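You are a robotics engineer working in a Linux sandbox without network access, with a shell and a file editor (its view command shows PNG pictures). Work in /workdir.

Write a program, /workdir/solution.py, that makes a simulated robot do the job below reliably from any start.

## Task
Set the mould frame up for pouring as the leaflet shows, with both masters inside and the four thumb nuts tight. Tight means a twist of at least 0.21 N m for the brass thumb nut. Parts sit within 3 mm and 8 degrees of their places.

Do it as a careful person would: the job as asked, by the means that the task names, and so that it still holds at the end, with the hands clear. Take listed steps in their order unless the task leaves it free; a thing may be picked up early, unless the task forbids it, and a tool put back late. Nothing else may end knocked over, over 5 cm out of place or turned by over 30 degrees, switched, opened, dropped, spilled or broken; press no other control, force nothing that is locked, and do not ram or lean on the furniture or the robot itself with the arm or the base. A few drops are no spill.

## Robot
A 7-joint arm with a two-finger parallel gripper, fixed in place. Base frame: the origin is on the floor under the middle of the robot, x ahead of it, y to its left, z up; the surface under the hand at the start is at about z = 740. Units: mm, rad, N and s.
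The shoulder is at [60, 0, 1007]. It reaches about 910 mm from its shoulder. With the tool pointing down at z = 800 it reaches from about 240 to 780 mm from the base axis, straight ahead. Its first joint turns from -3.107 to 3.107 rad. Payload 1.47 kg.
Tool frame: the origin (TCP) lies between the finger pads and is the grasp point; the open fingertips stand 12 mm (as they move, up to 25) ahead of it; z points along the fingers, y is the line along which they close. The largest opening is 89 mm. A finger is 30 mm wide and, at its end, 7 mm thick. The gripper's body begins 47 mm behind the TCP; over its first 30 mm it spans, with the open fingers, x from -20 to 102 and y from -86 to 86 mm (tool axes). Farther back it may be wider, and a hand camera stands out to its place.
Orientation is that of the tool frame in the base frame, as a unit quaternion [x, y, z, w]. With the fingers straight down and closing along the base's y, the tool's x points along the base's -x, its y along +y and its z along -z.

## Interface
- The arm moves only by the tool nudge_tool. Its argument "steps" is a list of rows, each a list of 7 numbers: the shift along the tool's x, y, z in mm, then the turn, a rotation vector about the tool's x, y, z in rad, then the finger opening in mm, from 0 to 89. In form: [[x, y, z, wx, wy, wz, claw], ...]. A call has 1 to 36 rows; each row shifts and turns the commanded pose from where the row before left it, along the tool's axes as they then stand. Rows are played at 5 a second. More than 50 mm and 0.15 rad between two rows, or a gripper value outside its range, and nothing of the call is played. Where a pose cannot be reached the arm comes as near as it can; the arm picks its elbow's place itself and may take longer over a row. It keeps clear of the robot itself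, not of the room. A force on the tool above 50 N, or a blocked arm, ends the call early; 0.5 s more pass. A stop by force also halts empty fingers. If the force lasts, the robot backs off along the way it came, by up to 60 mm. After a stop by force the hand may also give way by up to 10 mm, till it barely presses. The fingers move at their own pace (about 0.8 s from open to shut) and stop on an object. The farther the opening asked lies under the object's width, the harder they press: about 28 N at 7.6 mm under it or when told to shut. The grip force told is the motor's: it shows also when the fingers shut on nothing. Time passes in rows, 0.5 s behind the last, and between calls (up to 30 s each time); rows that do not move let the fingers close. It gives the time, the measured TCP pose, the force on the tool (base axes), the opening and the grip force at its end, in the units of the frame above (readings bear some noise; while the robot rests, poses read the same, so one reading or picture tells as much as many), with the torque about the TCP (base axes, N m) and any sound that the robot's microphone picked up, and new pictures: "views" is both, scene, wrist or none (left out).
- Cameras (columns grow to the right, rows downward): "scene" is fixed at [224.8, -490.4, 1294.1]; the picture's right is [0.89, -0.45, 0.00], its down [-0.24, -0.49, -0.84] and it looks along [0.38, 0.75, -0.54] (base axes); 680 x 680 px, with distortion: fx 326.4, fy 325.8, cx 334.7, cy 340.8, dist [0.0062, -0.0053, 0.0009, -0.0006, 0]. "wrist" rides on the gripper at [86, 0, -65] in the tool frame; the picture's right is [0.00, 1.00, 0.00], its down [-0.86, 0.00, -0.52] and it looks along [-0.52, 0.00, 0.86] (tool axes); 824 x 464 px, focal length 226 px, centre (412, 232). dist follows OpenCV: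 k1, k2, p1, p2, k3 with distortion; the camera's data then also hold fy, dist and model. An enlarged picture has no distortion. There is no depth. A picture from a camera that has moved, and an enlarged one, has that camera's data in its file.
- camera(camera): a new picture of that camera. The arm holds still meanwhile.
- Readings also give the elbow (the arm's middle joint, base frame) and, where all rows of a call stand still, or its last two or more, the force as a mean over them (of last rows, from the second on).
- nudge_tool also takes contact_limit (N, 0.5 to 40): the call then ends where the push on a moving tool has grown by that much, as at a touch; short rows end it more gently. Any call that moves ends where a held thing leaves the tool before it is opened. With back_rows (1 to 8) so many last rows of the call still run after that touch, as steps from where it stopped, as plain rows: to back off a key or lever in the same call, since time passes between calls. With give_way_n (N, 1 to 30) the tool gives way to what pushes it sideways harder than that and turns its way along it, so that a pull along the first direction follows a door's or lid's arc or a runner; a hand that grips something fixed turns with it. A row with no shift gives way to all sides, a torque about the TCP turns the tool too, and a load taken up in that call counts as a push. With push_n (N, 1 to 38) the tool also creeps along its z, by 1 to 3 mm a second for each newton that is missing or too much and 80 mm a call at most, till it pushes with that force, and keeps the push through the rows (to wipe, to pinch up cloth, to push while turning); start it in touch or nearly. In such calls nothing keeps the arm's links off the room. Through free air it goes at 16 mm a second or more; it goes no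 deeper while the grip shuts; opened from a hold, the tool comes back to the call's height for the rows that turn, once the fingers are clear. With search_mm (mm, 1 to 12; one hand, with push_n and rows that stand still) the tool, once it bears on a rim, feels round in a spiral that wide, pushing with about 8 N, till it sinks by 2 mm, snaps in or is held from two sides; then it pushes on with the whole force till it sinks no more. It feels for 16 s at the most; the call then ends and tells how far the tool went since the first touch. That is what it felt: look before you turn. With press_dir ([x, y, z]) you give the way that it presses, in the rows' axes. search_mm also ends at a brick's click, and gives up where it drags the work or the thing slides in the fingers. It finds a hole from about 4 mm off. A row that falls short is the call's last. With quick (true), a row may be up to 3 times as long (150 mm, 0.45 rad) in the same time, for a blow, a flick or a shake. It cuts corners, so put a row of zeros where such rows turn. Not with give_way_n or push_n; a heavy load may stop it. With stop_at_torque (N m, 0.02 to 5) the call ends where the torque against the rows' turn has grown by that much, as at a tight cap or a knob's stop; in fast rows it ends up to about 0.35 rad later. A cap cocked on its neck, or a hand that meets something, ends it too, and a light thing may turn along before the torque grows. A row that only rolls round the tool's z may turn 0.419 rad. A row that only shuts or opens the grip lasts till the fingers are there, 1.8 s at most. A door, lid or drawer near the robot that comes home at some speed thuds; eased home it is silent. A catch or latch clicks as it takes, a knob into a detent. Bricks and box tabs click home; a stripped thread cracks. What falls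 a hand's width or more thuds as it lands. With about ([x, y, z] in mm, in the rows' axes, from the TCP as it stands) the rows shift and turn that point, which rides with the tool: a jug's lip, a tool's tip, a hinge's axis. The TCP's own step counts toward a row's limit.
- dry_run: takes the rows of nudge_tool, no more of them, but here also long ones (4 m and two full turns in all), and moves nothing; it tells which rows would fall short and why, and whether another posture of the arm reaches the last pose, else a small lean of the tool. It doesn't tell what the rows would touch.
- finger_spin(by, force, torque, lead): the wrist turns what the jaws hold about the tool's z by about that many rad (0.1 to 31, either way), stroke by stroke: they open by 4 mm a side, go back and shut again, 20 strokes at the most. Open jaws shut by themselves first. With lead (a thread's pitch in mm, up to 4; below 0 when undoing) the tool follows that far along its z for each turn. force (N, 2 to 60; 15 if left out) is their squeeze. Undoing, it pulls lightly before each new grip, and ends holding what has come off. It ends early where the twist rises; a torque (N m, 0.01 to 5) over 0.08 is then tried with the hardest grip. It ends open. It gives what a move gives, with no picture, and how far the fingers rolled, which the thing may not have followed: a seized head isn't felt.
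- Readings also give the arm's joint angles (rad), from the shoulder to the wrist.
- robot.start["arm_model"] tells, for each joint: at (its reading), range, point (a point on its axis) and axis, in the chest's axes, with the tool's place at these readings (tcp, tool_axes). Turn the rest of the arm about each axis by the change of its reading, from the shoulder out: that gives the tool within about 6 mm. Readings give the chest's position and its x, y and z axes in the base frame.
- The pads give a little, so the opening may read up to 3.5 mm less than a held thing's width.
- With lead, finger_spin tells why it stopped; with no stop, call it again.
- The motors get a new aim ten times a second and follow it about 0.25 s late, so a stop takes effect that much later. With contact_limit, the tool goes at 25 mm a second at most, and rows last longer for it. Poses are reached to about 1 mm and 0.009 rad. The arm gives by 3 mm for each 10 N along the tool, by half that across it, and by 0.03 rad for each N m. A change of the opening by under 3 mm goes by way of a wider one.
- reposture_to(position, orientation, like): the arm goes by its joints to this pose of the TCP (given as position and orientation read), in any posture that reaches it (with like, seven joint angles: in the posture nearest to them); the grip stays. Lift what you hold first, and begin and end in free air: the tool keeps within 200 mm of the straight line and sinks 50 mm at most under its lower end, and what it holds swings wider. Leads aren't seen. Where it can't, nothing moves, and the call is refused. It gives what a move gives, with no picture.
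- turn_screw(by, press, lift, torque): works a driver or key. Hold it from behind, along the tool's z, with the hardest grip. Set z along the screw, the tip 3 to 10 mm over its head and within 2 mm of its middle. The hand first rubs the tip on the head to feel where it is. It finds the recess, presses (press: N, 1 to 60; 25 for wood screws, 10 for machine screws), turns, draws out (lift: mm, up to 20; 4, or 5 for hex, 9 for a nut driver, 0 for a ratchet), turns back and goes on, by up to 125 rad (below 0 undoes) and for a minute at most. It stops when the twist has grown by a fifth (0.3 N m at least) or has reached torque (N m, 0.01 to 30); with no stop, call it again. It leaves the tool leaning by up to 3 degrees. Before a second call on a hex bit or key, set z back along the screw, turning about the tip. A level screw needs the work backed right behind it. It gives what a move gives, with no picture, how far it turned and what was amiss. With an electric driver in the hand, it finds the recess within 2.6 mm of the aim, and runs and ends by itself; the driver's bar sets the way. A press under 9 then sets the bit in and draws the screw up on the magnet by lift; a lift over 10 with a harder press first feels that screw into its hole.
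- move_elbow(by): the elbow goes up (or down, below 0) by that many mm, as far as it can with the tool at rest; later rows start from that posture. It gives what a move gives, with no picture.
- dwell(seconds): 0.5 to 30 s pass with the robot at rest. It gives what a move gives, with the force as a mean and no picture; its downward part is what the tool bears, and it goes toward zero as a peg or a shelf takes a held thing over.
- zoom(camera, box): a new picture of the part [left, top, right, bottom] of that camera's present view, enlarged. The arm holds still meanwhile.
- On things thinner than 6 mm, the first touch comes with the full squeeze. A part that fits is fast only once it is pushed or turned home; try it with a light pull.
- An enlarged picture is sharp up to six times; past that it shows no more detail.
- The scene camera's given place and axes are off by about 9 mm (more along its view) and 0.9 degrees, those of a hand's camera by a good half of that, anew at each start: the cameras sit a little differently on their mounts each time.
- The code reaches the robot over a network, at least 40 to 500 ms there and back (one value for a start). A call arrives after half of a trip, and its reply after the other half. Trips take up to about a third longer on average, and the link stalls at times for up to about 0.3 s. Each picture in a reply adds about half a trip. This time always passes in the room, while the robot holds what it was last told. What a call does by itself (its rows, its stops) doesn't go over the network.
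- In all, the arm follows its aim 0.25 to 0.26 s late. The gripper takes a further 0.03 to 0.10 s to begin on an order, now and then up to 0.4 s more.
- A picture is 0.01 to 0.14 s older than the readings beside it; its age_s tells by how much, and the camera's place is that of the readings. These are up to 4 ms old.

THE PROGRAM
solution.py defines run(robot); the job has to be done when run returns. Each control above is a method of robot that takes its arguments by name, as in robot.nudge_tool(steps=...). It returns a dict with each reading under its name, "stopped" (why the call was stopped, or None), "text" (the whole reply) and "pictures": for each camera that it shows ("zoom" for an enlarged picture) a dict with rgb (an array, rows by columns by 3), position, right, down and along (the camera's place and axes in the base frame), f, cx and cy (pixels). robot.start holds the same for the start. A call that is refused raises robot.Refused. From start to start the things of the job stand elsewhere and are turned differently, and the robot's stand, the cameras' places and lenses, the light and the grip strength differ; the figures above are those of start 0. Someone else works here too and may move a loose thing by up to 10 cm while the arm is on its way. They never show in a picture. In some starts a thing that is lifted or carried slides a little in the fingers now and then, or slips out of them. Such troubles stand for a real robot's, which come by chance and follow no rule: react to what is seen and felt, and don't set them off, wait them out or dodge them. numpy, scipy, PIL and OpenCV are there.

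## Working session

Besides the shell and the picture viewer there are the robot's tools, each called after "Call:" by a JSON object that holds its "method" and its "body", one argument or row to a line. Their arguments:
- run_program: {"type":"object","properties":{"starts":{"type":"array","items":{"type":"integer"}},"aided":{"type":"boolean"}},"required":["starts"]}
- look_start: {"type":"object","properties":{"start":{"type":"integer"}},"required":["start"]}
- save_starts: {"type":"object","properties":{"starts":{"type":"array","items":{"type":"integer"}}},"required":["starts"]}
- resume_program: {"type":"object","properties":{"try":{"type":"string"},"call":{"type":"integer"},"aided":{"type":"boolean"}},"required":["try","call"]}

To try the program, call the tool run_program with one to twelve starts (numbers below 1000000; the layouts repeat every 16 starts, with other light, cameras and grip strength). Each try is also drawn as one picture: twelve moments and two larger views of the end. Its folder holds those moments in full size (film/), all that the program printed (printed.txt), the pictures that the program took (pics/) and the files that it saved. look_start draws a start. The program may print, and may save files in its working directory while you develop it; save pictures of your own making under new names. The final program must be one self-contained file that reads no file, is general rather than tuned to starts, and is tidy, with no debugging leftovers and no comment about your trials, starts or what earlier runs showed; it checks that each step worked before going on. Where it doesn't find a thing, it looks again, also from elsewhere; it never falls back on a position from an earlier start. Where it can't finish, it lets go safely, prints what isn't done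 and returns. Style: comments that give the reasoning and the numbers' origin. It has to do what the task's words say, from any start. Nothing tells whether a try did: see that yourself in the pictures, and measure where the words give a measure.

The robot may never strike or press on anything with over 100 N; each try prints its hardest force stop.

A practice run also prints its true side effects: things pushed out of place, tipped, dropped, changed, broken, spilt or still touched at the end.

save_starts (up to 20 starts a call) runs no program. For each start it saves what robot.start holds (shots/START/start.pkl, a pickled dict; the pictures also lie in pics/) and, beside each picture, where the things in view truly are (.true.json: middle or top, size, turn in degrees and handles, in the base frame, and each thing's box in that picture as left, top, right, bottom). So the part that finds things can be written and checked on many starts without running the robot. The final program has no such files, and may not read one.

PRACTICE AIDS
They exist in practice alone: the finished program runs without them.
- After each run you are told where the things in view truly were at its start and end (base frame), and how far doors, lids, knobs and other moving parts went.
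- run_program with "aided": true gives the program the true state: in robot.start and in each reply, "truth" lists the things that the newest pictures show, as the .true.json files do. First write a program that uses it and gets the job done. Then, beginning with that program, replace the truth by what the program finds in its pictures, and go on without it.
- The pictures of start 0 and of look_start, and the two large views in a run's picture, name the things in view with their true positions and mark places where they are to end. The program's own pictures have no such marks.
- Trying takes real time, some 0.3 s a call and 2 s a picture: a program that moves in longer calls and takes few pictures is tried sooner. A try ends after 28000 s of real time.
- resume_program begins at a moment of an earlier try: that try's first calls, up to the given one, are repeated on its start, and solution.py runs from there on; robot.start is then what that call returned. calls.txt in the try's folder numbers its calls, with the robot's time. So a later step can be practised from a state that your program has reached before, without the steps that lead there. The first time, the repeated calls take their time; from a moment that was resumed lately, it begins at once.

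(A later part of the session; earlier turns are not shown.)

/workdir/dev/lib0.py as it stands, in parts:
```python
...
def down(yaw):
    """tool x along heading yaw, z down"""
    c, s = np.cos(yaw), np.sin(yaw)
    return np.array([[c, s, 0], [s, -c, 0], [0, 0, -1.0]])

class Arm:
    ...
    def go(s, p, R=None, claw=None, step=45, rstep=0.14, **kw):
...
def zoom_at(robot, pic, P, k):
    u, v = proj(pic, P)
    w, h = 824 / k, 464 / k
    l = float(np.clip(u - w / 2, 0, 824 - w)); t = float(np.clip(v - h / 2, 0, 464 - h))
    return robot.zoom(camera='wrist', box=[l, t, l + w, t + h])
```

View /workdir/pics/w1.png

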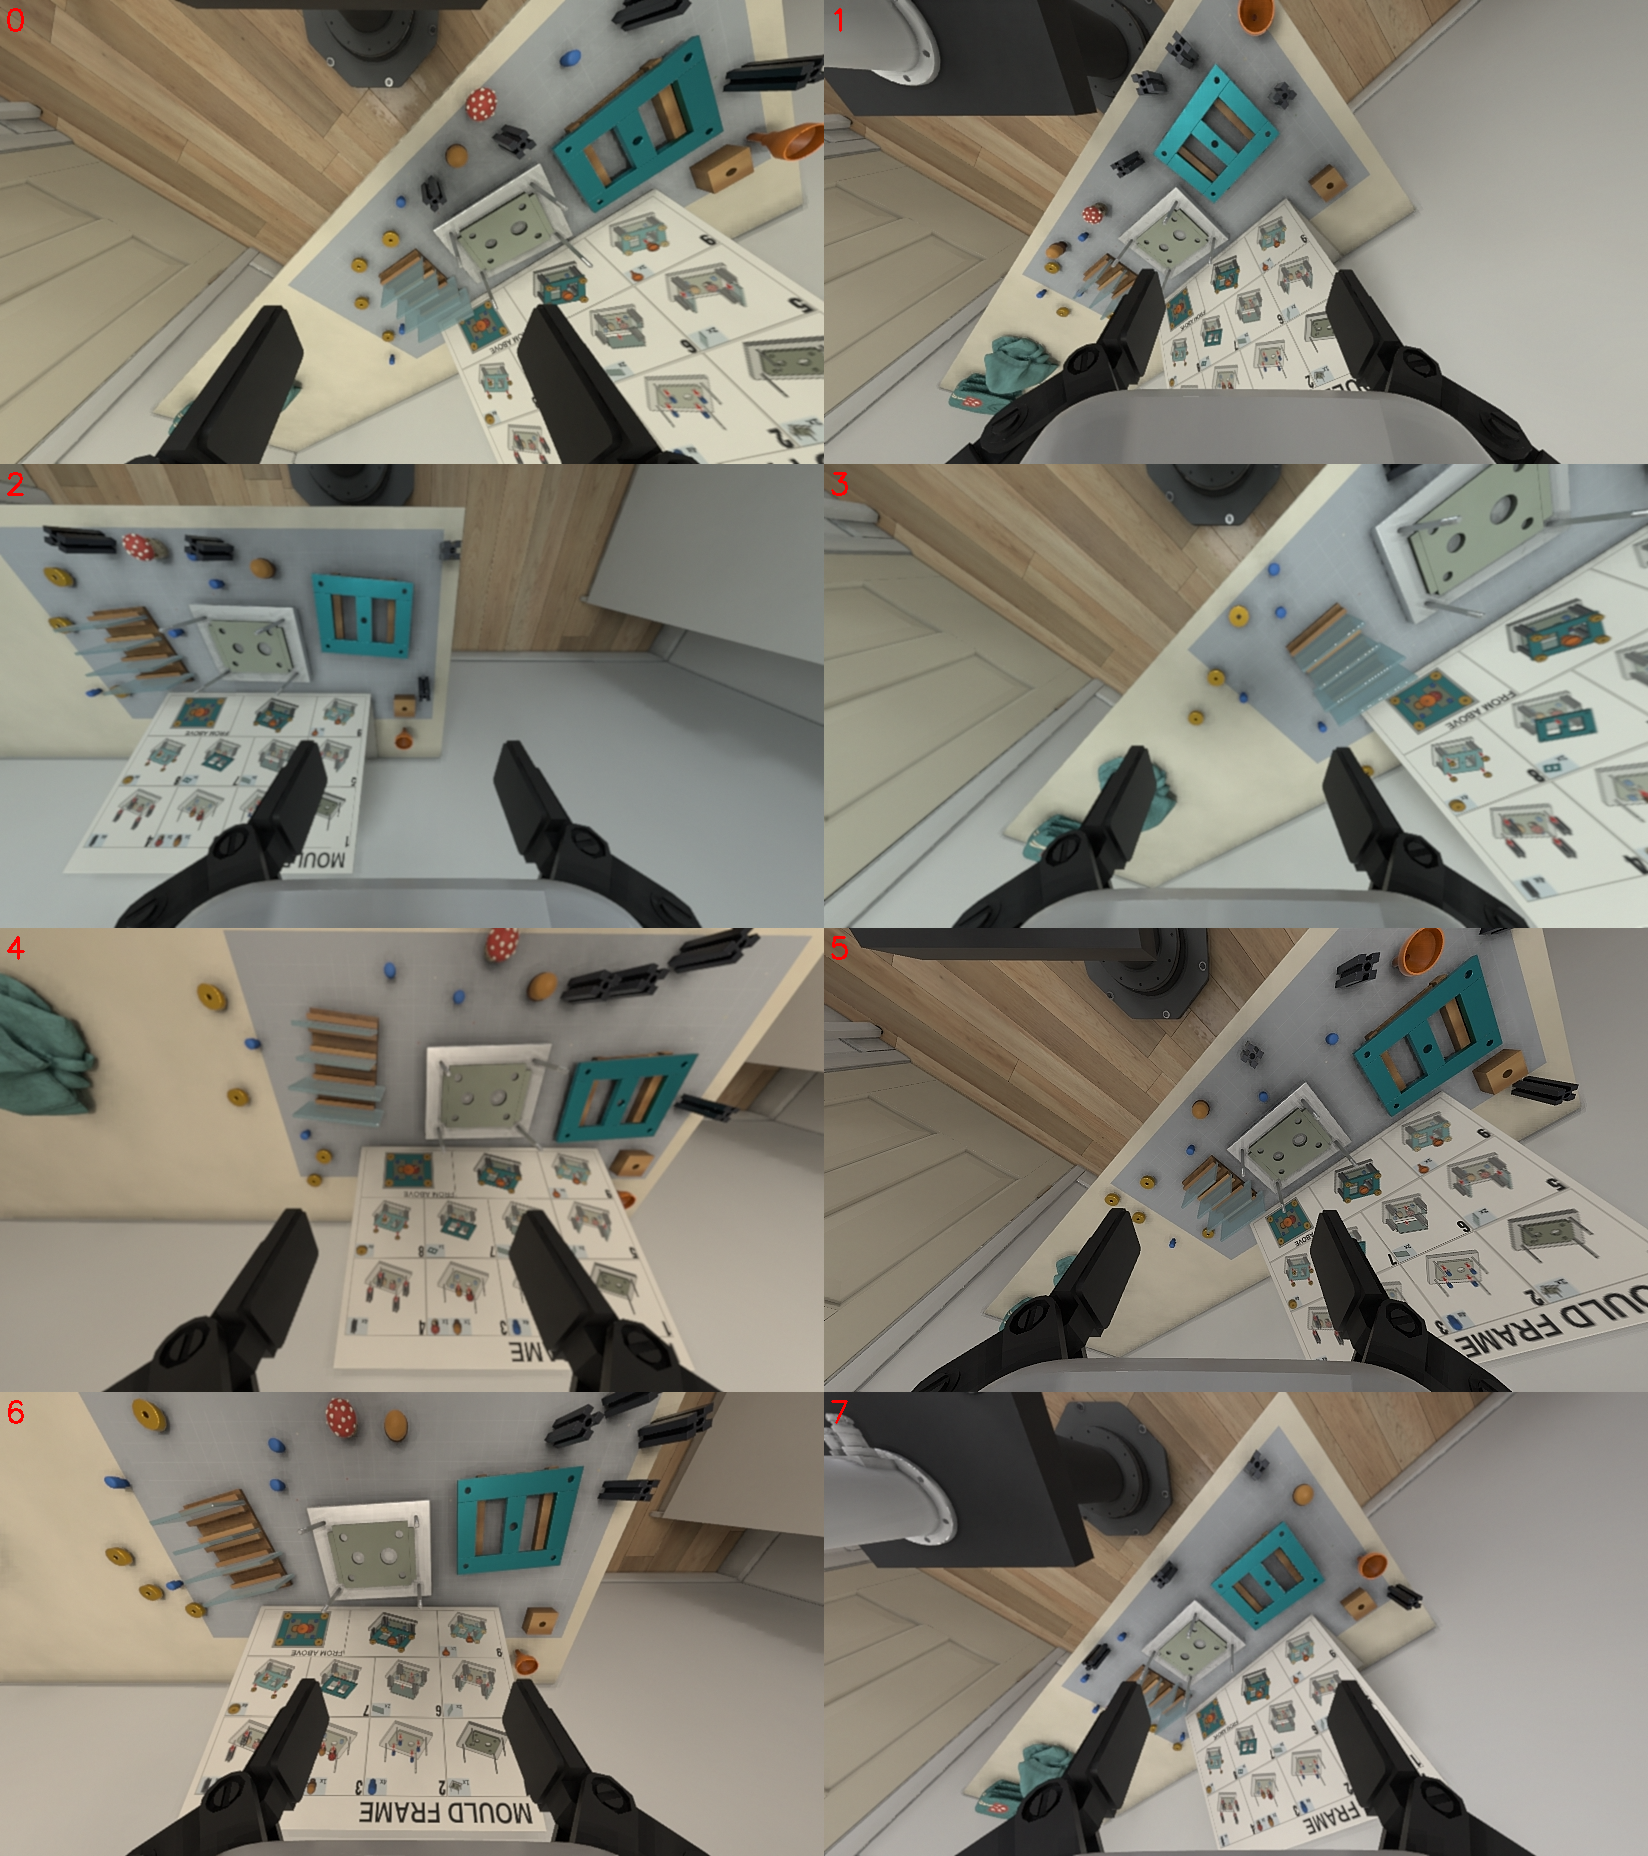

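View /workdir/pics/w2.png

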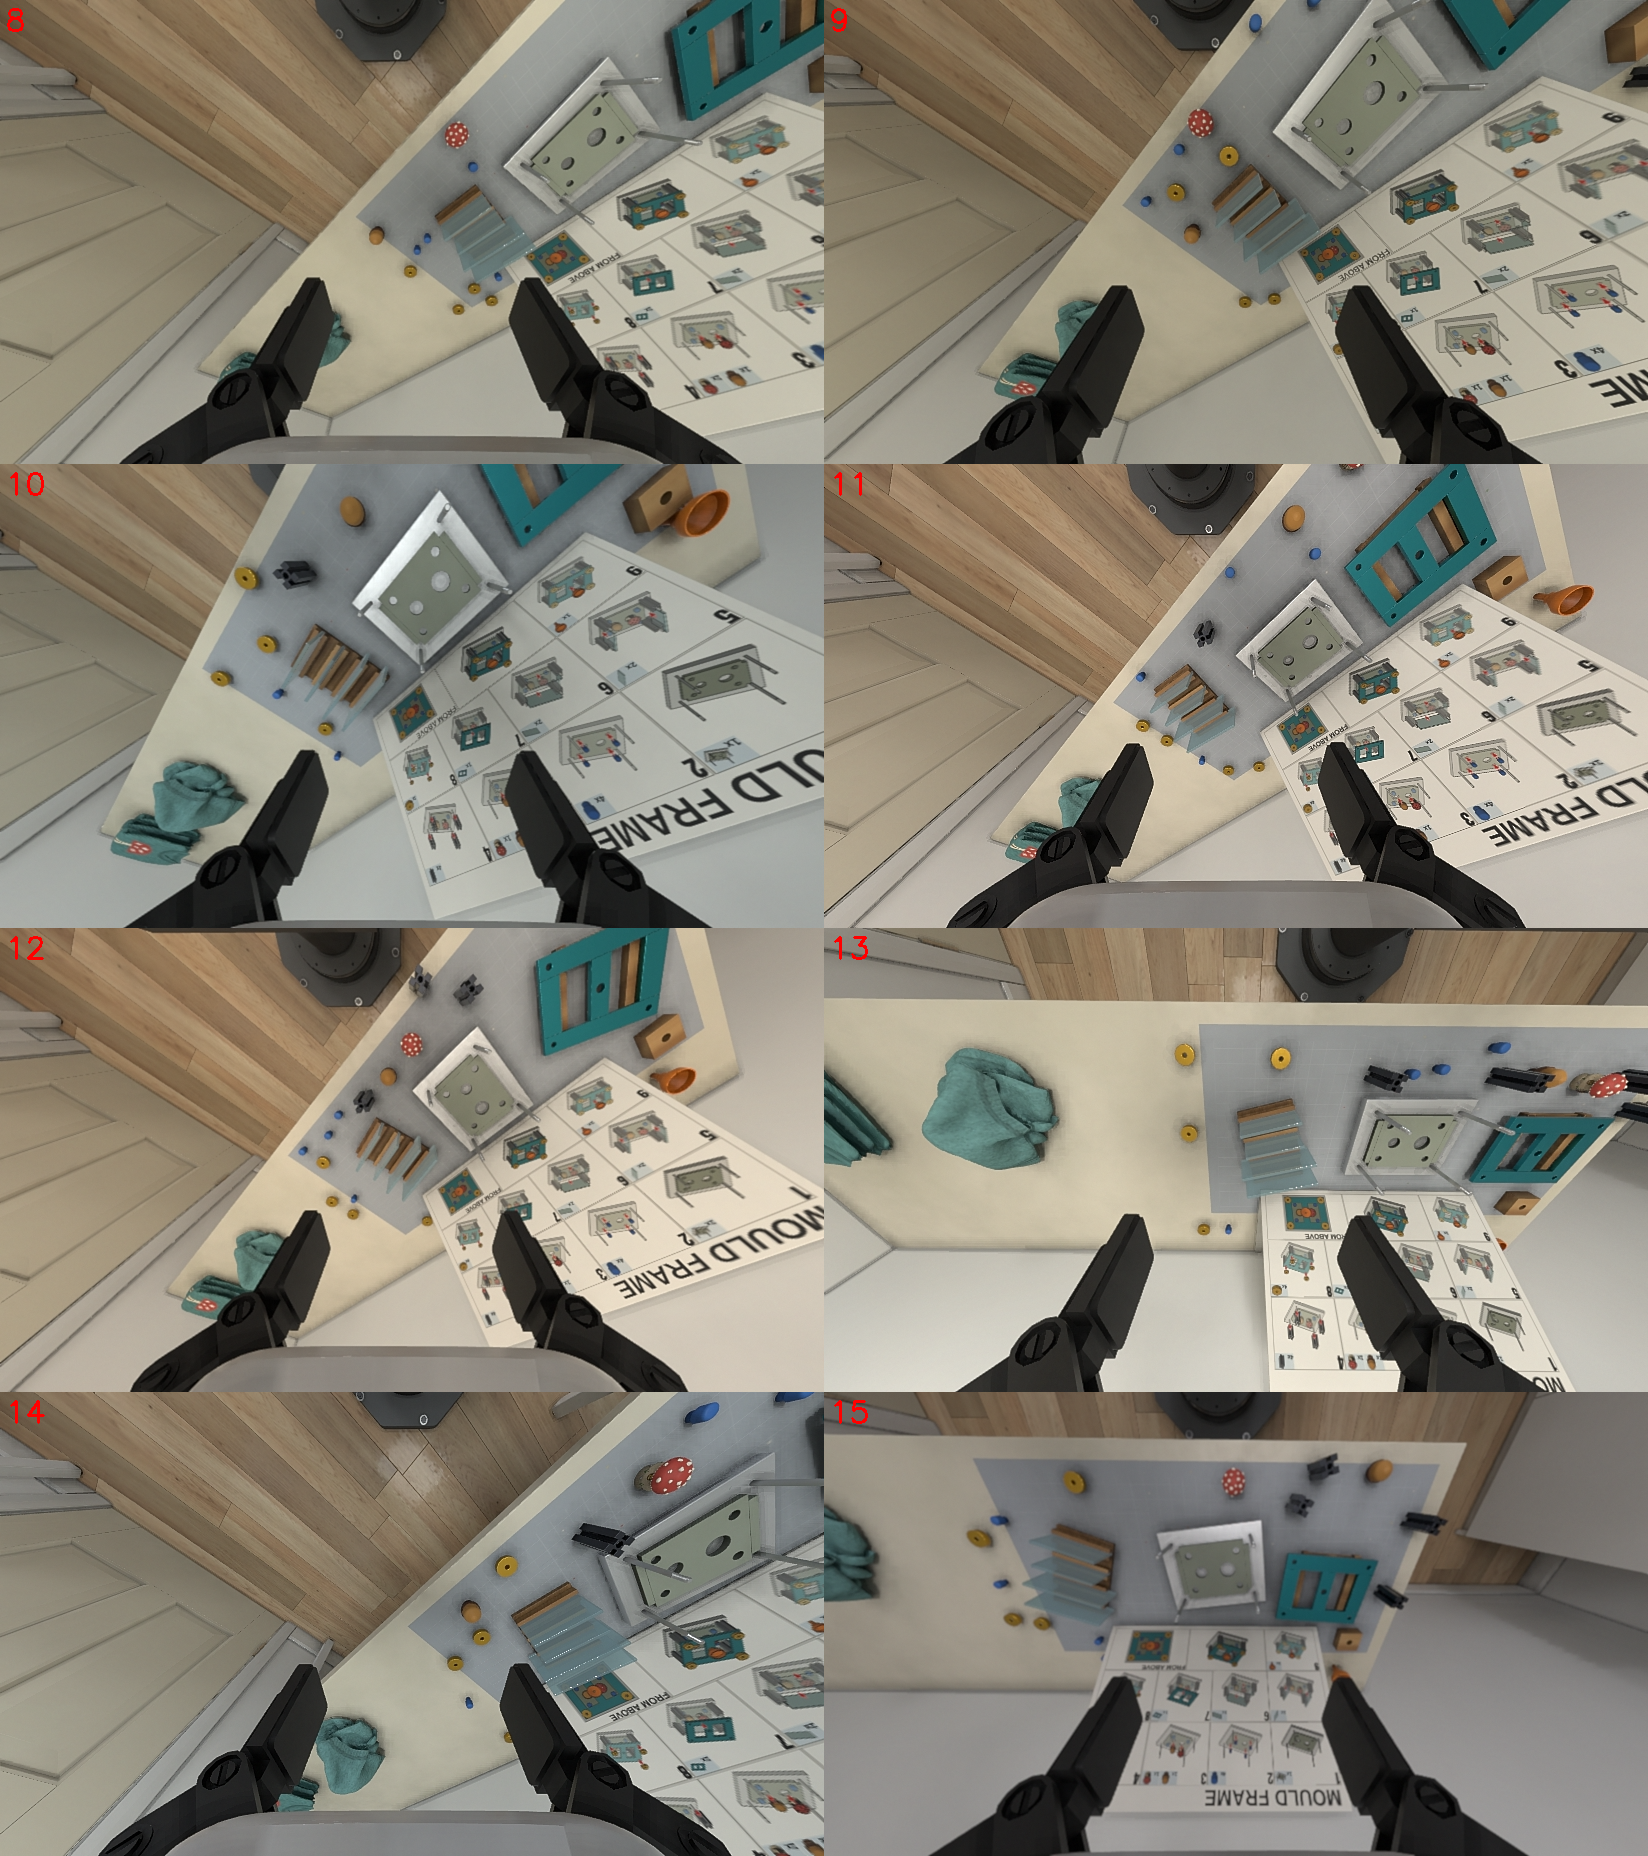

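View /workdir/pics/s1.png

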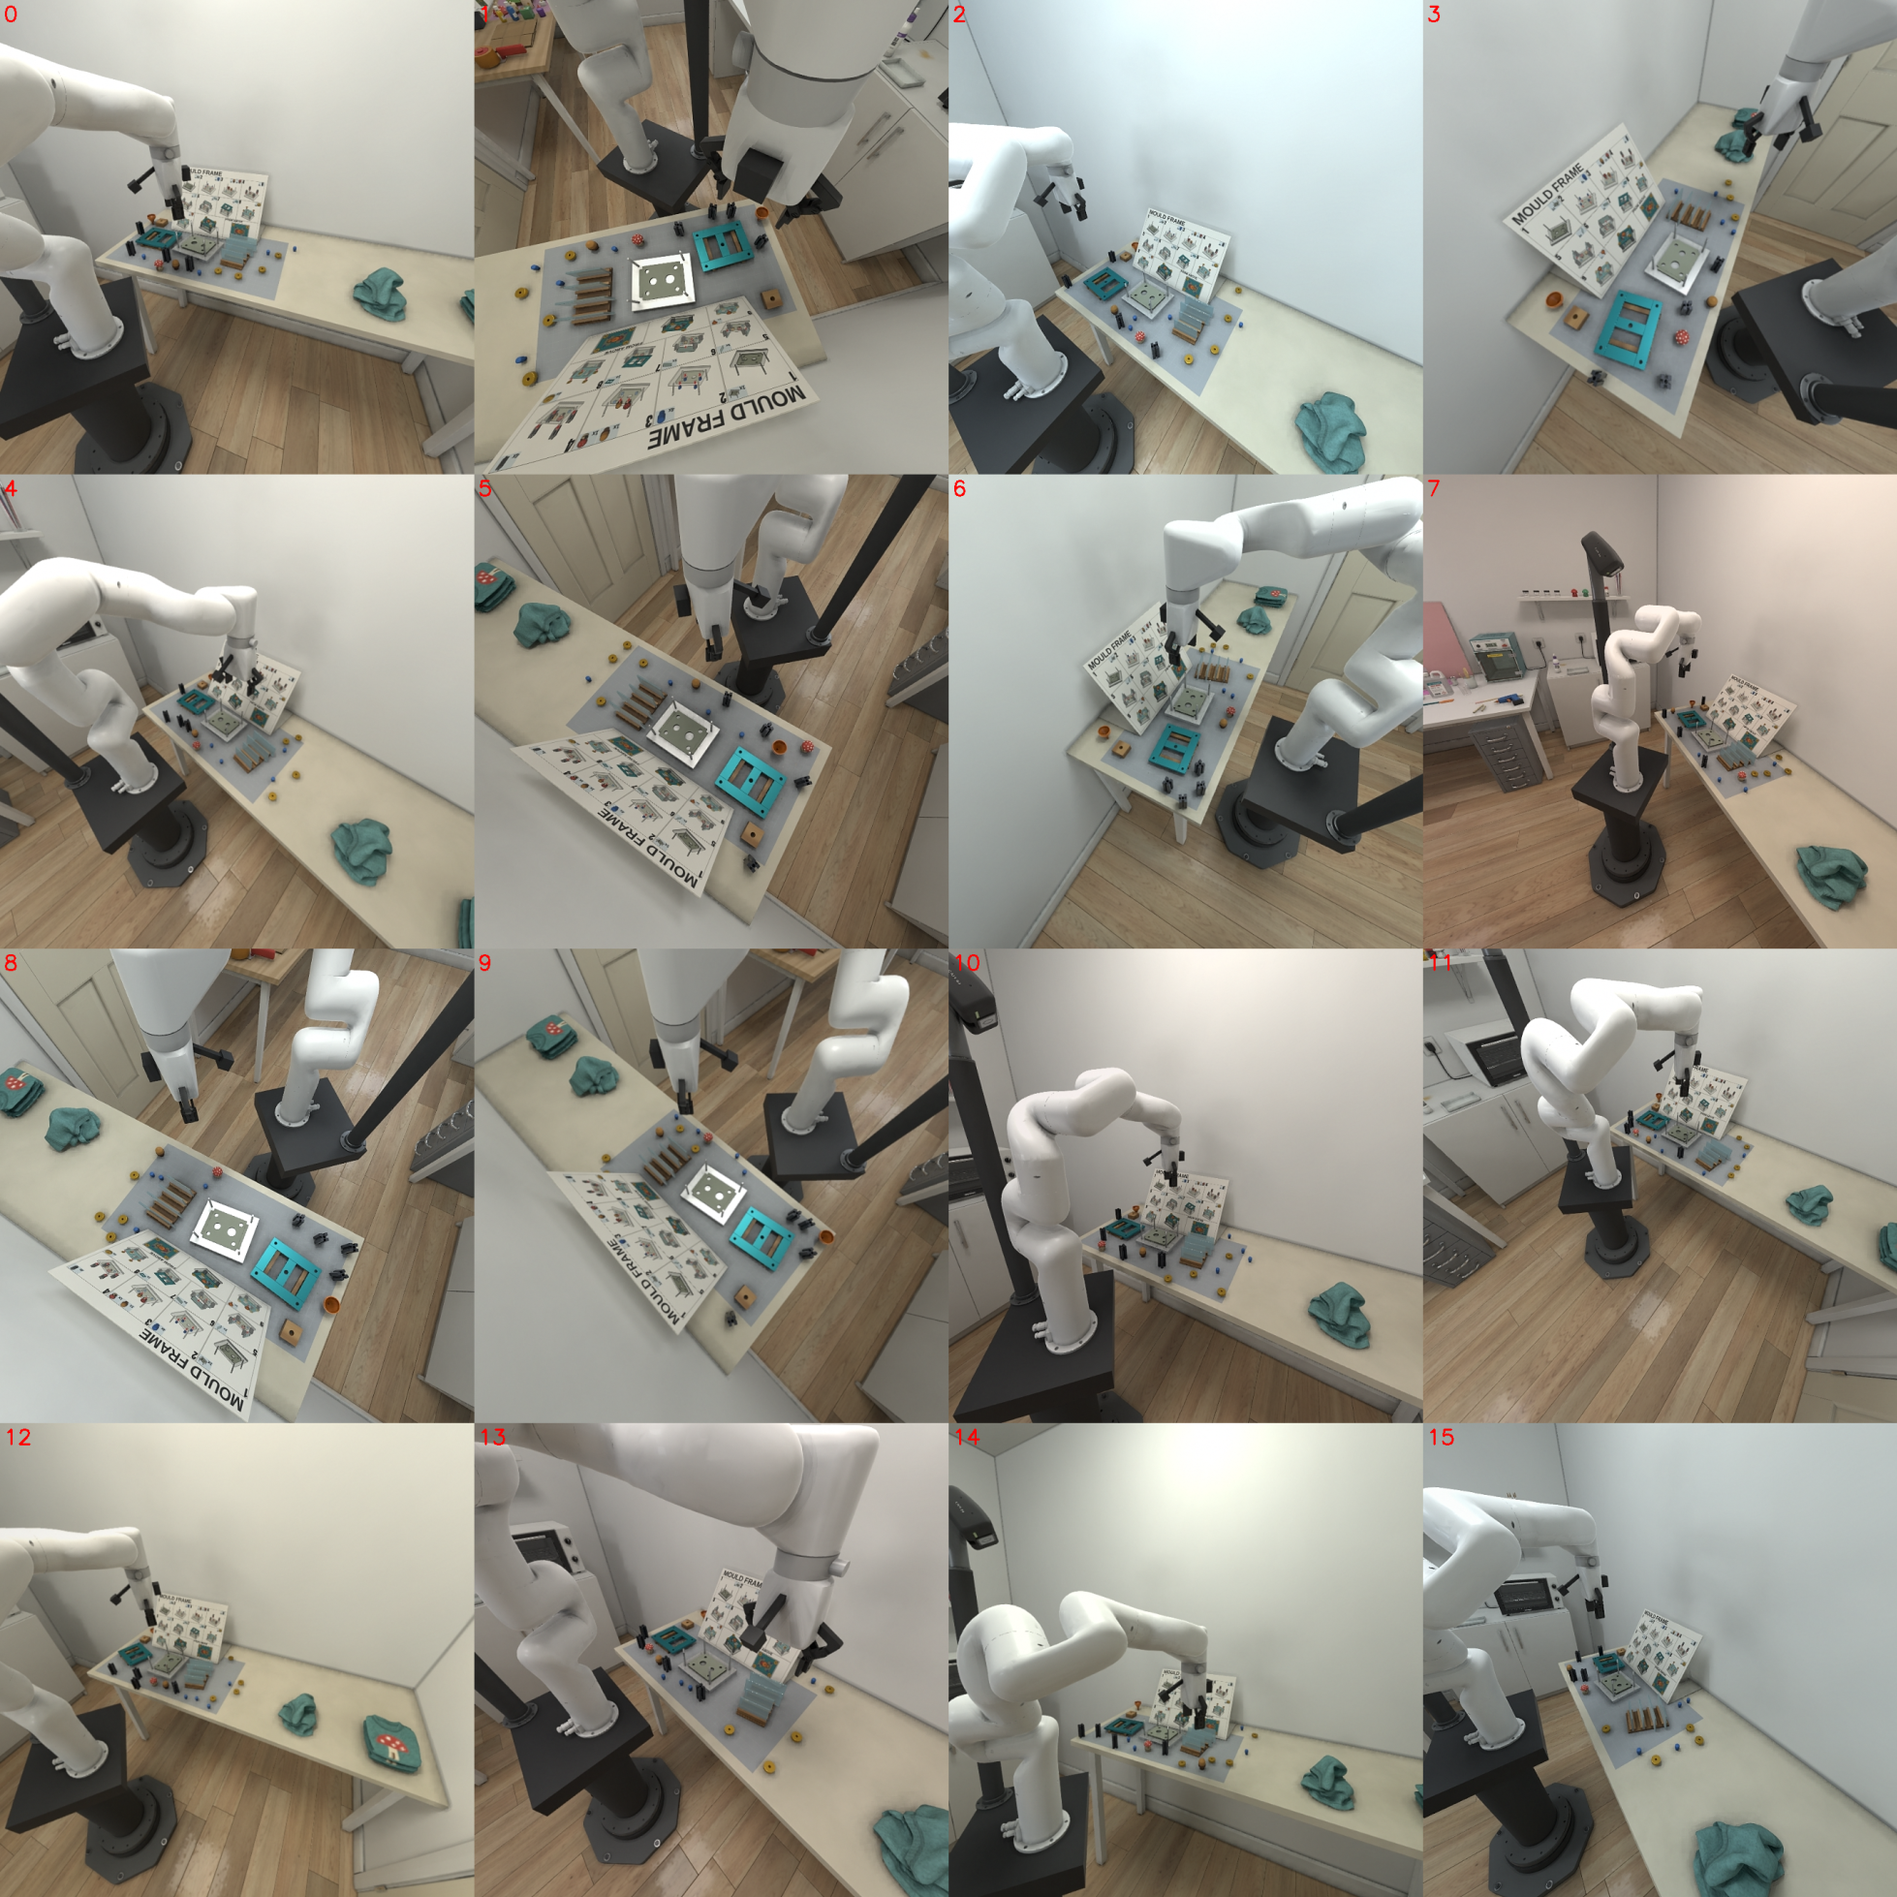

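```bash
cd /workdir
python3 - <<'EOF'
import pickle,json,numpy as np
from scipy.spatial.transform import Rotation as Rot
np.set_printoptions(precision=2,suppress=True,linewidth=200)
for s in range(16):
    d=pickle.load(open(f'shots/{s}/start.pkl','rb'))
    R=Rot.from_quat(d['orientation']).as_matrix();p=np.array(d['position']);w=d['pictures']['wrist']
    t=json.load(open(f'shots/{s}/pics/000_scene.true.json'))['things']
    r=[np.hypot(x['centre'][0]-60,x['centre'][1]) for x in t]
    print(s,R.T@(w['position']-p),R.T@w['along'],R.T@w['right'],d['joint angles'],round(min(r)),round(max(r)),[x['yaw'] for x in t if 'long' in x['name'] or 'plate' in x['name'] or 'base' in x['name']])
EOF
```

```text
0 [ 86.9   0.6 -64.3] [-0.52  0.    0.86] [ 0.  1. -0.] [0.99, -0.679, -0.422, 2.452, -0.271, 1.333, -2.423] 291 734 [-53.0, -49.0, -49.0, -45.0]
1 [ 85.3   0.2 -64.4] [-0.52 -0.    0.85] [0. 1. 0.] [1.211, 0.066, 0.024, 1.712, -0.002, 1.361, -1.906] 332 670 [-51.0, -51.0, -51.0, -43.0]
2 [ 86.7   0.7 -64.5] [-0.52 -0.    0.86] [0. 1. 0.] [0.986, -0.291, -0.356, 1.993, -0.101, 1.422, -2.484] 250 653 [-92.0, -85.0, -85.0, -95.0]
3 [ 85.7   0.4 -64.2] [-0.52  0.    0.86] [0. 1. 0.] [1.511, -0.77, -0.991, 2.234, -0.628, 1.428, -2.358] 308 621 [-50.0, -45.0, -45.0, -35.0]
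4 [ 87.    0.8 -64.3] [-0.52 -0.    0.86] [-0.  1.  0.] [-0.784, -0.265, 0.361, 2.079, 0.096, 1.312, 2.684] 233 570 [-88.0, -97.0, -97.0, -85.0]
5 [ 86.3   1.2 -64.3] [-0.52 -0.    0.86] [-0.  1.  0.] [0.869, -0.18, 0.01, 2.011, 0.002, 1.311, -2.262] 407 827 [-46.0, -45.0, -45.0, -47.0]
6 [ 87.2   0.1 -64.3] [-0.52  0.    0.86] [-0.  1. -0.] [0.911, -0.361, -0.726, 2.094, -0.244, 1.328, -2.864] 252 582 [-87.0, -77.0, -77.0, -85.0]
7 [ 87.1   1.  -64.2] [-0.52 -0.    0.86] [-0.  1.  0.] [1.391, 0.084, 0.031, 1.642, -0.003, 1.415, -1.717] 350 806 [-47.0, -45.0, -45.0, -49.0]
8 [ 86.7  -1.2 -64.3] [-0.52 -0.    0.86] [-0.  1.  0.] [1.223, -0.513, -0.726, 2.164, -0.339, 1.386, -2.512] 364 666 [-37.0, -48.0, -48.0, -51.0]
9 [ 85.77   0.63 -64.47] [-0.52 -0.    0.86] [0. 1. 0.] [1.621, -0.597, -1.028, 2.084, -0.51, 1.415, -2.374] 280 695 [-36.0, -45.0, -45.0, -36.0]
10 [ 85.6  -0.2 -64.1] [-0.52  0.    0.86] [ 0.  1. -0.] [0.735, 0.033, 0.03, 1.803, -0.002, 1.306, -2.377] 308 689 [-44.0, -39.0, -39.0, -50.0]
11 [ 85.67  -1.   -64.47] [-0.52 -0.    0.86] [-0.  1. -0.] [1.285, -0.503, -0.67, 2.124, -0.309, 1.429, -2.419] 302 662 [-45.0, -54.0, -54.0, -42.0]
12 [ 87.5  -0.2 -64.5] [-0.52 -0.    0.86] [0. 1. 0.] [0.766, -0.213, -0.051, 1.929, -0.01, 1.426, -2.423] 331 589 [-136.0, -33.0, -33.0, -69.0]
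13 [ 85.7   0.6 -64.1] [-0.52  0.    0.86] [-0.  1. -0.] [-0.883, -0.042, -0.002, 1.881, 0.0, 1.302, 2.257] 238 711 [-90.0, -75.0, -75.0, -90.0]
14 [ 86.2   0.8 -64.6] [-0.52  0.    0.86] [ 0.  1. -0.] [1.504, -0.663, -1.21, 2.124, -0.632, 1.34, -2.594] 409 867 [-50.0, -51.0, -51.0, -40.0]
15 [ 87.2   0.4 -64.4] [-0.52  0.    0.86] [-0.  1. -0.] [1.485, -0.682, -0.937, 1.991, -0.534, 1.593, -2.484] 295 659 [-83.0, -110.0, -110.0, -94.0]
```

```bash
cd /workdir; cat > dev/rec.py <<'EOF'

# ---- development recorder (not part of the final program) ----
import pickle as _pk, traceback as _tb
class _Rec:
    def __init__(s, robot):
        s._r = robot; s.start = robot.start; s.Refused = robot.Refused
        s._f = open('log.pkl', 'wb'); s._n = 0
        s._put('start', {}, robot.start)
    def _put(s, name, kw, r):
        q = dict(r)
        q['pictures'] = {k: {**{a: b for a, b in v.items() if a != 'rgb'}, 'jpg': cv2.imencode('.jpg', v['rgb'][:, :, ::-1], [cv2.IMWRITE_JPEG_QUALITY, 96, cv2.IMWRITE_JPEG_SAMPLING_FACTOR, cv2.IMWRITE_JPEG_SAMPLING_FACTOR_444])[1]} for k, v in (r.get('pictures') or {}).items()}
        _pk.dump((name, kw, q), s._f); s._f.flush()
    def __getattr__(s, name):
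        def call(**kw):
            r = getattr(s._r, name)(**kw); s._n += 1; s._put(name, kw, r); return r
        return call
_run = run
def run(robot):
    _run(_Rec(robot))
EOF
cat > dev/logio.py <<'EOF'
import pickle,cv2,glob,numpy as np
from scipy.spatial.transform import Rotation as Rot
np.set_printoptions(precision=2,suppress=True,linewidth=200)
def rundir(n): return glob.glob(f'/workdir/runs/{int(n):03d}_*')[0]
def load(n,decode=True):
    f=open(rundir(n)+'/log.pkl','rb');L=[]
    while True:
        try: e=pickle.load(f)
        except (EOFError,pickle.UnpicklingError): break
        if decode:
            for v in e[2].get('pictures',{}).values(): dec(v)
        L.append(e)
    return L
def dec(v):
    if 'rgb' not in v: v['rgb']=cv2.imdecode(v['jpg'],1)[:,:,::-1].copy()
    return v
EOF
cat dev/lib0.py > solution.py; cat >> solution.py <<'EOF'

def run(robot):
    a = Arm(robot)
    T = robot.start['truth']
    b = [t for t in T if 'base' in t['name']][0]
    P = np.array([*b['centre'][:2], 760.]); yaw = np.radians(b['yaw']+90)
    u = np.array([np.cos(yaw), np.sin(yaw),0])
    j = robot.start['joint angles']
    sgn = -1 if j[6]<0 else 1
    a.go([*(P-u*30)[:2],1000])
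    for dy, tx, ty, dist in [(0,0,0,240),(0,0,0,190),(0,0,0.4,240),(0,0,-0.3,240),(0,0.35,0.2,240),(0,-0.35,0.2,240),(0.8,0,0,240),(1.57,0,0,240),(1.57,0,0.4,220),(2.3,0,0.3,260),(3.14,0,0.5,260),(3.14,0,0.8,260),(4.0,0,0.3,260),(4.71,0,0,240),(4.71,0,0.4,220)]:
        R = down(yaw+np.pi+sgn*dy) @ Rot.from_rotvec([tx,ty,0]).as_matrix()
        al = R @ np.array([-0.517,0,0.856])
        p = P - al*dist - R@np.array([86,0,-65.])
        r = a.go(p, R); p1=r['position']
        r = robot.dwell(seconds=0.5); p2=r['position']
        r = robot.dwell(seconds=1.0); p3=r['position']
        print(p.round(1), np.round(p1-p,1), np.round(p2-p,1), np.round(p3-p,1), r['joint angles'])
        r = robot.camera(camera='wrist')
        r2 = zoom_at(robot, r['pictures']['wrist'], P, 2.5)
    print(r['text'], r.keys())
EOF
cat dev/rec.py >> solution.py
```

```text
(no output)
```

Call:
{"method": "run_program", "body": {
  "starts": [0,2],
  "aided": true
}}

```text
start 0: the program ran to its end; ended at 72 s after 76 calls; force stops 0; side effects: none; picture: runs/005_start0/film.png
truly, at the start (base frame, mm): mould frame base middle [435.0, 274.0, 788.0], turned -53.0 degrees; toadstool master middle [262.0, 209.0, 762.0], turned -45.0 degrees; acorn master middle [318.0, 188.0, 762.0], turned 17.0 degrees; blue register key middle [219.0, 302.0, 751.0], turned -161.0 degrees; blue register key middle [789.0, 85.0, 751.0], turned 173.0 degrees; blue register key middle [384.0, 116.0, 751.0], turned -151.0 degrees; blue register key middle [675.0, 112.0, 751.0], turned -26.0 degrees; slotted corner post middle [299.0, 251.0, 770.0], turned 47.0 degrees; slotted corner post middle [180.0, 354.0, 770.0], turned 156.0 degrees; slotted corner post middle [234.0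, 508.0, 770.0], turned 26.0 degrees; slotted corner post middle [364.0, 160.0, 770.0], turned 47.0 degrees; short acrylic wall middle [516.0, 116.0, 778.0], turned -49.0 degrees; short acrylic wall middle [543.0, 140.0, 778.0], turned -49.0 degrees; long acrylic wall middle [571.0, 165.0, 778.0], turned -49.0 degrees; long acrylic wall middle [599.0, 189.0, 778.0], turned -49.0 degrees; teal top plate middle [300.0, 409.0, 758.0], turned -45.0 degrees
truly, at the end (base frame, mm): mould frame base middle [435.0, 274.0, 788.0], turned -53.0 degrees; toadstool master middle [262.0, 209.0, 762.0], turned -45.0 degrees; acorn master middle [318.0, 188.0, 762.0], turned 17.0 degrees; blue register key middle [219.0, 302.0, 751.0], turned -161.0 degrees; blue register key middle [789.0, 85.0, 751.0], turned 173.0 degrees; blue register key middle [384.0, 116.0, 751.0], turned -151.0 degrees; blue register key middle [675.0, 112.0, 751.0], turned -26.0 degrees; slotted corner post middle [299.0, 251.0, 770.0], turned 47.0 degrees; slotted corner post middle [180.0, 354.0, 770.0], turned 156.0 degrees; slotted corner post middle [234.0, 508.0, 770.0], turned 26.0 degrees; slotted corner post middle [364.0, 160.0, 770.0], turned 47.0 degrees; short acrylic wall middle [516.0, 116.0, 778.0], turned -49.0 degrees; short acrylic wall middle [543.0, 140.0, 778.0], turned -49.0 degrees; long acrylic wall middle [571.0, 165.0, 778.0], turned -49.0 degrees; long acrylic wall middle [599.0, 189.0, 778.0], turned -49.0 degrees; teal top plate middle [300.0, 409.0, 758.0], turned -45.0 degrees
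[404.6 251.1 900.4] [-0.3  0.3  0.5] [0.  0.1 0.9] [0.  0.1 0.9] [1.726, -0.127, -1.077, 2.307, -0.148, 0.899, -3.042]
[425.2 266.6 857.6] [-0.7 -1.   1. ] [-0.9 -0.9  1.1] [-0.9 -0.9  1.1] [2.553, -0.272, -1.897, 2.26, -0.354, 0.822, -2.899]
[450.7 285.8 904.2] [-1.4  0.1  0.7] [-1.3  0.1  0.7] [-1.3 -0.   0.7] [2.962, -0.723, -2.04, 1.595, -0.518, 1.616, -2.765]
[372.8 227.1 882.9] [ 1.2 -0.5  0.1] [ 1.3 -0.6  0.3] [ 1.3 -0.6  0.2] [1.667, -0.639, -1.098, 2.67, -0.942, 0.682, -2.492]
[397.4 307.2 896.6] [-1.2  1.1  0.7] [-1.3  0.8  0.2] [-1.2  0.8  0.2] [3.046, -0.485, -2.011, 1.906, -0.674, 1.436, -2.487]
[456.6 228.7 896.6] [-0.1  0.5  0.5] [-0.3  0.6  0.6] [-0.3  0.6  0.6] [2.375, -0.895, -1.681, 1.902, -0.534, 1.368, -2.887]
[397.4 279.8 900.4] [-0.3  0.9 -0.2] [-0.4  0.9 -0.2] [-0.4  0.9 -0.2] [2.264, -0.405, -1.491, 2.246, -0.487, 0.983, -1.922]
[412.1 304.4 900.4] [-0.6  0.6  0.5] [-0.5  0.6  0.5] [-0.5  0.6  0.5] [2.576, -0.257, -1.808, 2.154, -0.304, 0.949, -1.279]
[448.5 256.1 884.4] [-0.5  0.8  0.5] [-0.3  0.5  0.5] [-0.2  0.5  0.5] [2.32, -0.538, -1.791, 2.14, -0.162, 0.937, -1.614]
[435.  273.7 924.8] [-0.2  1.6 -0.4] [ 0.3  0.7 -0.2] [ 0.3  0.7 -0.2] [1.798, -0.236, -1.222, 2.327, 0.026, 0.714, -0.944]
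[408.6 254.1 921.5] [0.6 0.  0.4] [ 0.7 -0.1  0.3] [0.7 0.  0.3] [1.04, -0.347, -0.475, 2.702, -0.412, 0.269, 0.272]
[371.8 226.2 904.5] [-0.1 -0.3 -0.1] [ 0.2 -0.1  0.2] [ 0.2 -0.1  0.2] [0.22, -0.374, 0.164, 3.04, -0.672, -0.396, 0.48]
[434.7 274.1 924.8] [ 0.1 -0.1  1. ] [0.1 0.  1. ] [0.1 0.  1. ] [0.335, -0.089, 0.375, 2.321, -0.311, 0.74, 1.136]
[458.  243.6 900.4] [ 0.7 -0.2  0.9] [0.5 0.1 1. ] [0.5 0.1 1. ] [0.257, 0.072, 0.298, 2.159, -0.03, 0.913, 1.491]
[421.4 291.9 884.4] [ 1.4  0.3 -0.1] [ 1.5  0.1 -0.2] [ 1.5  0.1 -0.2] [0.469, 0.161, 0.384, 2.124, -0.532, 1.025, 2.087]
taken dict_keys(['stopped', 'text', 'taken', 'truth', 'pictures'])

start 2: the program ran to its end; ended at 83 s after 76 calls; force stops 0; side effects: none; picture: runs/005_start2/film.png
truly, at the start (base frame, mm): mould frame base middle [448.0, -69.0, 788.0], turned -92.0 degrees; toadstool master middle [299.0, -168.0, 762.0], turned 58.0 degrees; acorn master middle [324.0, -9.0, 762.0], turned 31.0 degrees; blue register key middle [346.0, -95.0, 751.0], turned 174.0 degrees; blue register key middle [423.0, -200.0, 751.0], turned -178.0 degrees; blue register key middle [308.0, -109.0, 751.0], turned 99.0 degrees; blue register key middle [547.0, -435.0, 751.0], turned -128.0 degrees; slotted corner post middle [525.0, 238.0, 770.0], turned -177.0 degrees; slotted corner post middle [300.0, -69.0, 770.0], turned -120.0 degrees; slotted corner post middle [291.0, -242.0, 770.0], turned -126.0 degrees; slotted corner post middle [300.0, 267.0, 770.0], turned 91.0 degrees; short acrylic wall middle [402.0, -284.0, 778.0], turned -85.0 degrees; short acrylic wall middle [438.0, -280.0, 778.0], turned -85.0 degrees; long acrylic wall middle [475.0, -277.0, 778.0],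 turned -85.0 degrees; long acrylic wall middle [512.0, -273.0, 778.0], turned -85.0 degrees; teal top plate middle [399.0, 134.0, 758.0], turned -95.0 degrees
truly, at the end (base frame, mm): mould frame base middle [448.0, -69.0, 788.0], turned -92.0 degrees; toadstool master middle [299.0, -168.0, 762.0], turned 58.0 degrees; acorn master middle [324.0, -9.0, 762.0], turned 31.0 degrees; blue register key middle [346.0, -95.0, 751.0], turned 174.0 degrees; blue register key middle [423.0, -200.0, 751.0], turned -178.0 degrees; blue register key middle [308.0, -109.0, 751.0], turned 99.0 degrees; blue register key middle [547.0, -435.0, 751.0], turned -128.0 degrees; slotted corner post middle [525.0, 238.0, 770.0], turned -177.0 degrees; slotted corner post middle [300.0, -69.0, 770.0], turned -120.0 degrees; slotted corner post middle [291.0, -242.0, 770.0], turned -126.0 degrees; slotted corner post middle [300.0, 267.0, 770.0], turned 91.0 degrees; short acrylic wall middle [402.0, -284.0, 778.0], turned -85.0 degrees; short acrylic wall middle [438.0, -280.0, 778.0], turned -85.0 degrees; long acrylic wall middle [475.0, -277.0, 778.0], turned -85.0 degrees; long acrylic wall middle [512.0, -273.0, 778.0], turned -85.0 degrees; teal top plate middle [399.0, 134.0, 758.0], turned -95.0 degrees
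[409.9 -67.7 900.4] [0.2 0.2 2.7] [-0.   0.2  2.7] [-0.   0.1  2.7] [0.73, -0.466, -0.883, 2.52, -0.428, 0.977, -2.955]
[435.8 -68.6 857.6] [-1.   0.6  1.6] [-0.9  1.   1.7] [-0.9  0.9  1.7] [0.909, -0.265, -1.089, 2.508, -0.33, 0.787, -3.037]
[467.6 -69.7 904.2] [0.9 1.5 1. ] [0.7 1.3 0.8] [0.7 1.3 0.8] [1.957, -0.457, -1.955, 1.929, -0.391, 1.473, -2.93]
[370.2 -66.3 882.9] [-0.8  1.1  0.8] [-0.5  0.9  0.5] [-0.5  1.   0.6] [0.534, -0.89, -0.895, 2.889, -0.902, 0.782, -2.716]
[439.7 -19.5 896.6] [-1.1 -1.3  0.5] [-1.6 -1.2  0.3] [-1.6 -1.2  0.3] [1.023, -0.037, -0.897, 2.271, -0.367, 1.18, -2.786]
[ 436.3 -117.8  896.6] [ 0.3 -0.3 -0.3] [ 0.4 -0.   0.7] [ 0.4 -0.   0.7] [1.349, -0.763, -1.578, 2.114, -0.447, 1.339, -3.06]
[422.4 -40.8 900.4] [ 0.9  1.  -0.1] [ 0.9  1.2 -0.1] [ 0.9  1.2 -0.1] [0.941, -0.483, -1.002, 2.491, -0.49, 0.986, -2.023]
[449.3 -30.9 900.4] [-0.9 -0.1  1.2] [-1.1 -0.1  1. ] [-1.1 -0.1  1. ] [0.862, -0.295, -0.913, 2.426, -0.293, 0.922, -1.382]
[447.2 -91.5 884.4] [-1.4  0.8  0.9] [-1.6  0.7  0.8] [-1.5  0.7  0.8] [1.108, -0.368, -1.473, 2.344, 0.019, 0.956, -1.888]
[447.8 -69.2 924.8] [-0.6 -0.2  1.1] [-0.3 -0.4  1.5] [-0.4 -0.4  1.5] [0.548, -0.44, -0.82, 2.529, -0.073, 0.77, -1.005]
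[415.  -67.9 921.5] [-0.1 -0.7  0.4] [-0.1 -0.5  0.2] [-0.1 -0.5  0.2] [0.023, -0.641, -0.307, 2.927, -0.204, 0.346, -0.066]
[368.8 -66.4 904.5] [10.6  0.6  2.8] [10.8  0.3  3. ] [10.8  0.3  2.9] [-0.005, -0.843, -0.7, 3.159, -0.958, 0.108, 0.279]
[447.8 -68.8 924.8] [11.1 -0.4 -1.6] [11.1 -0.6 -1.3] [11.1 -0.6 -1.3] [0.143, -0.255, -0.215, 2.475, -0.379, 0.819, 1.059]
[ 446.8 -107.1  900.4] [11.1 -2.1 -2.4] [11.1 -1.7 -2.4] [11.1 -1.8 -2.4] [0.051, -0.049, -0.307, 2.288, -0.035, 0.976, 1.365]
[448.7 -46.5 884.4] [11.2 -2.1 -1. ] [11.  -2.6 -1.5] [11.  -2.5 -1.5] [0.176, -0.024, -0.112, 2.34, -0.473, 0.993, 1.946]
taken dict_keys(['stopped', 'text', 'taken', 'truth', 'pictures'])
```

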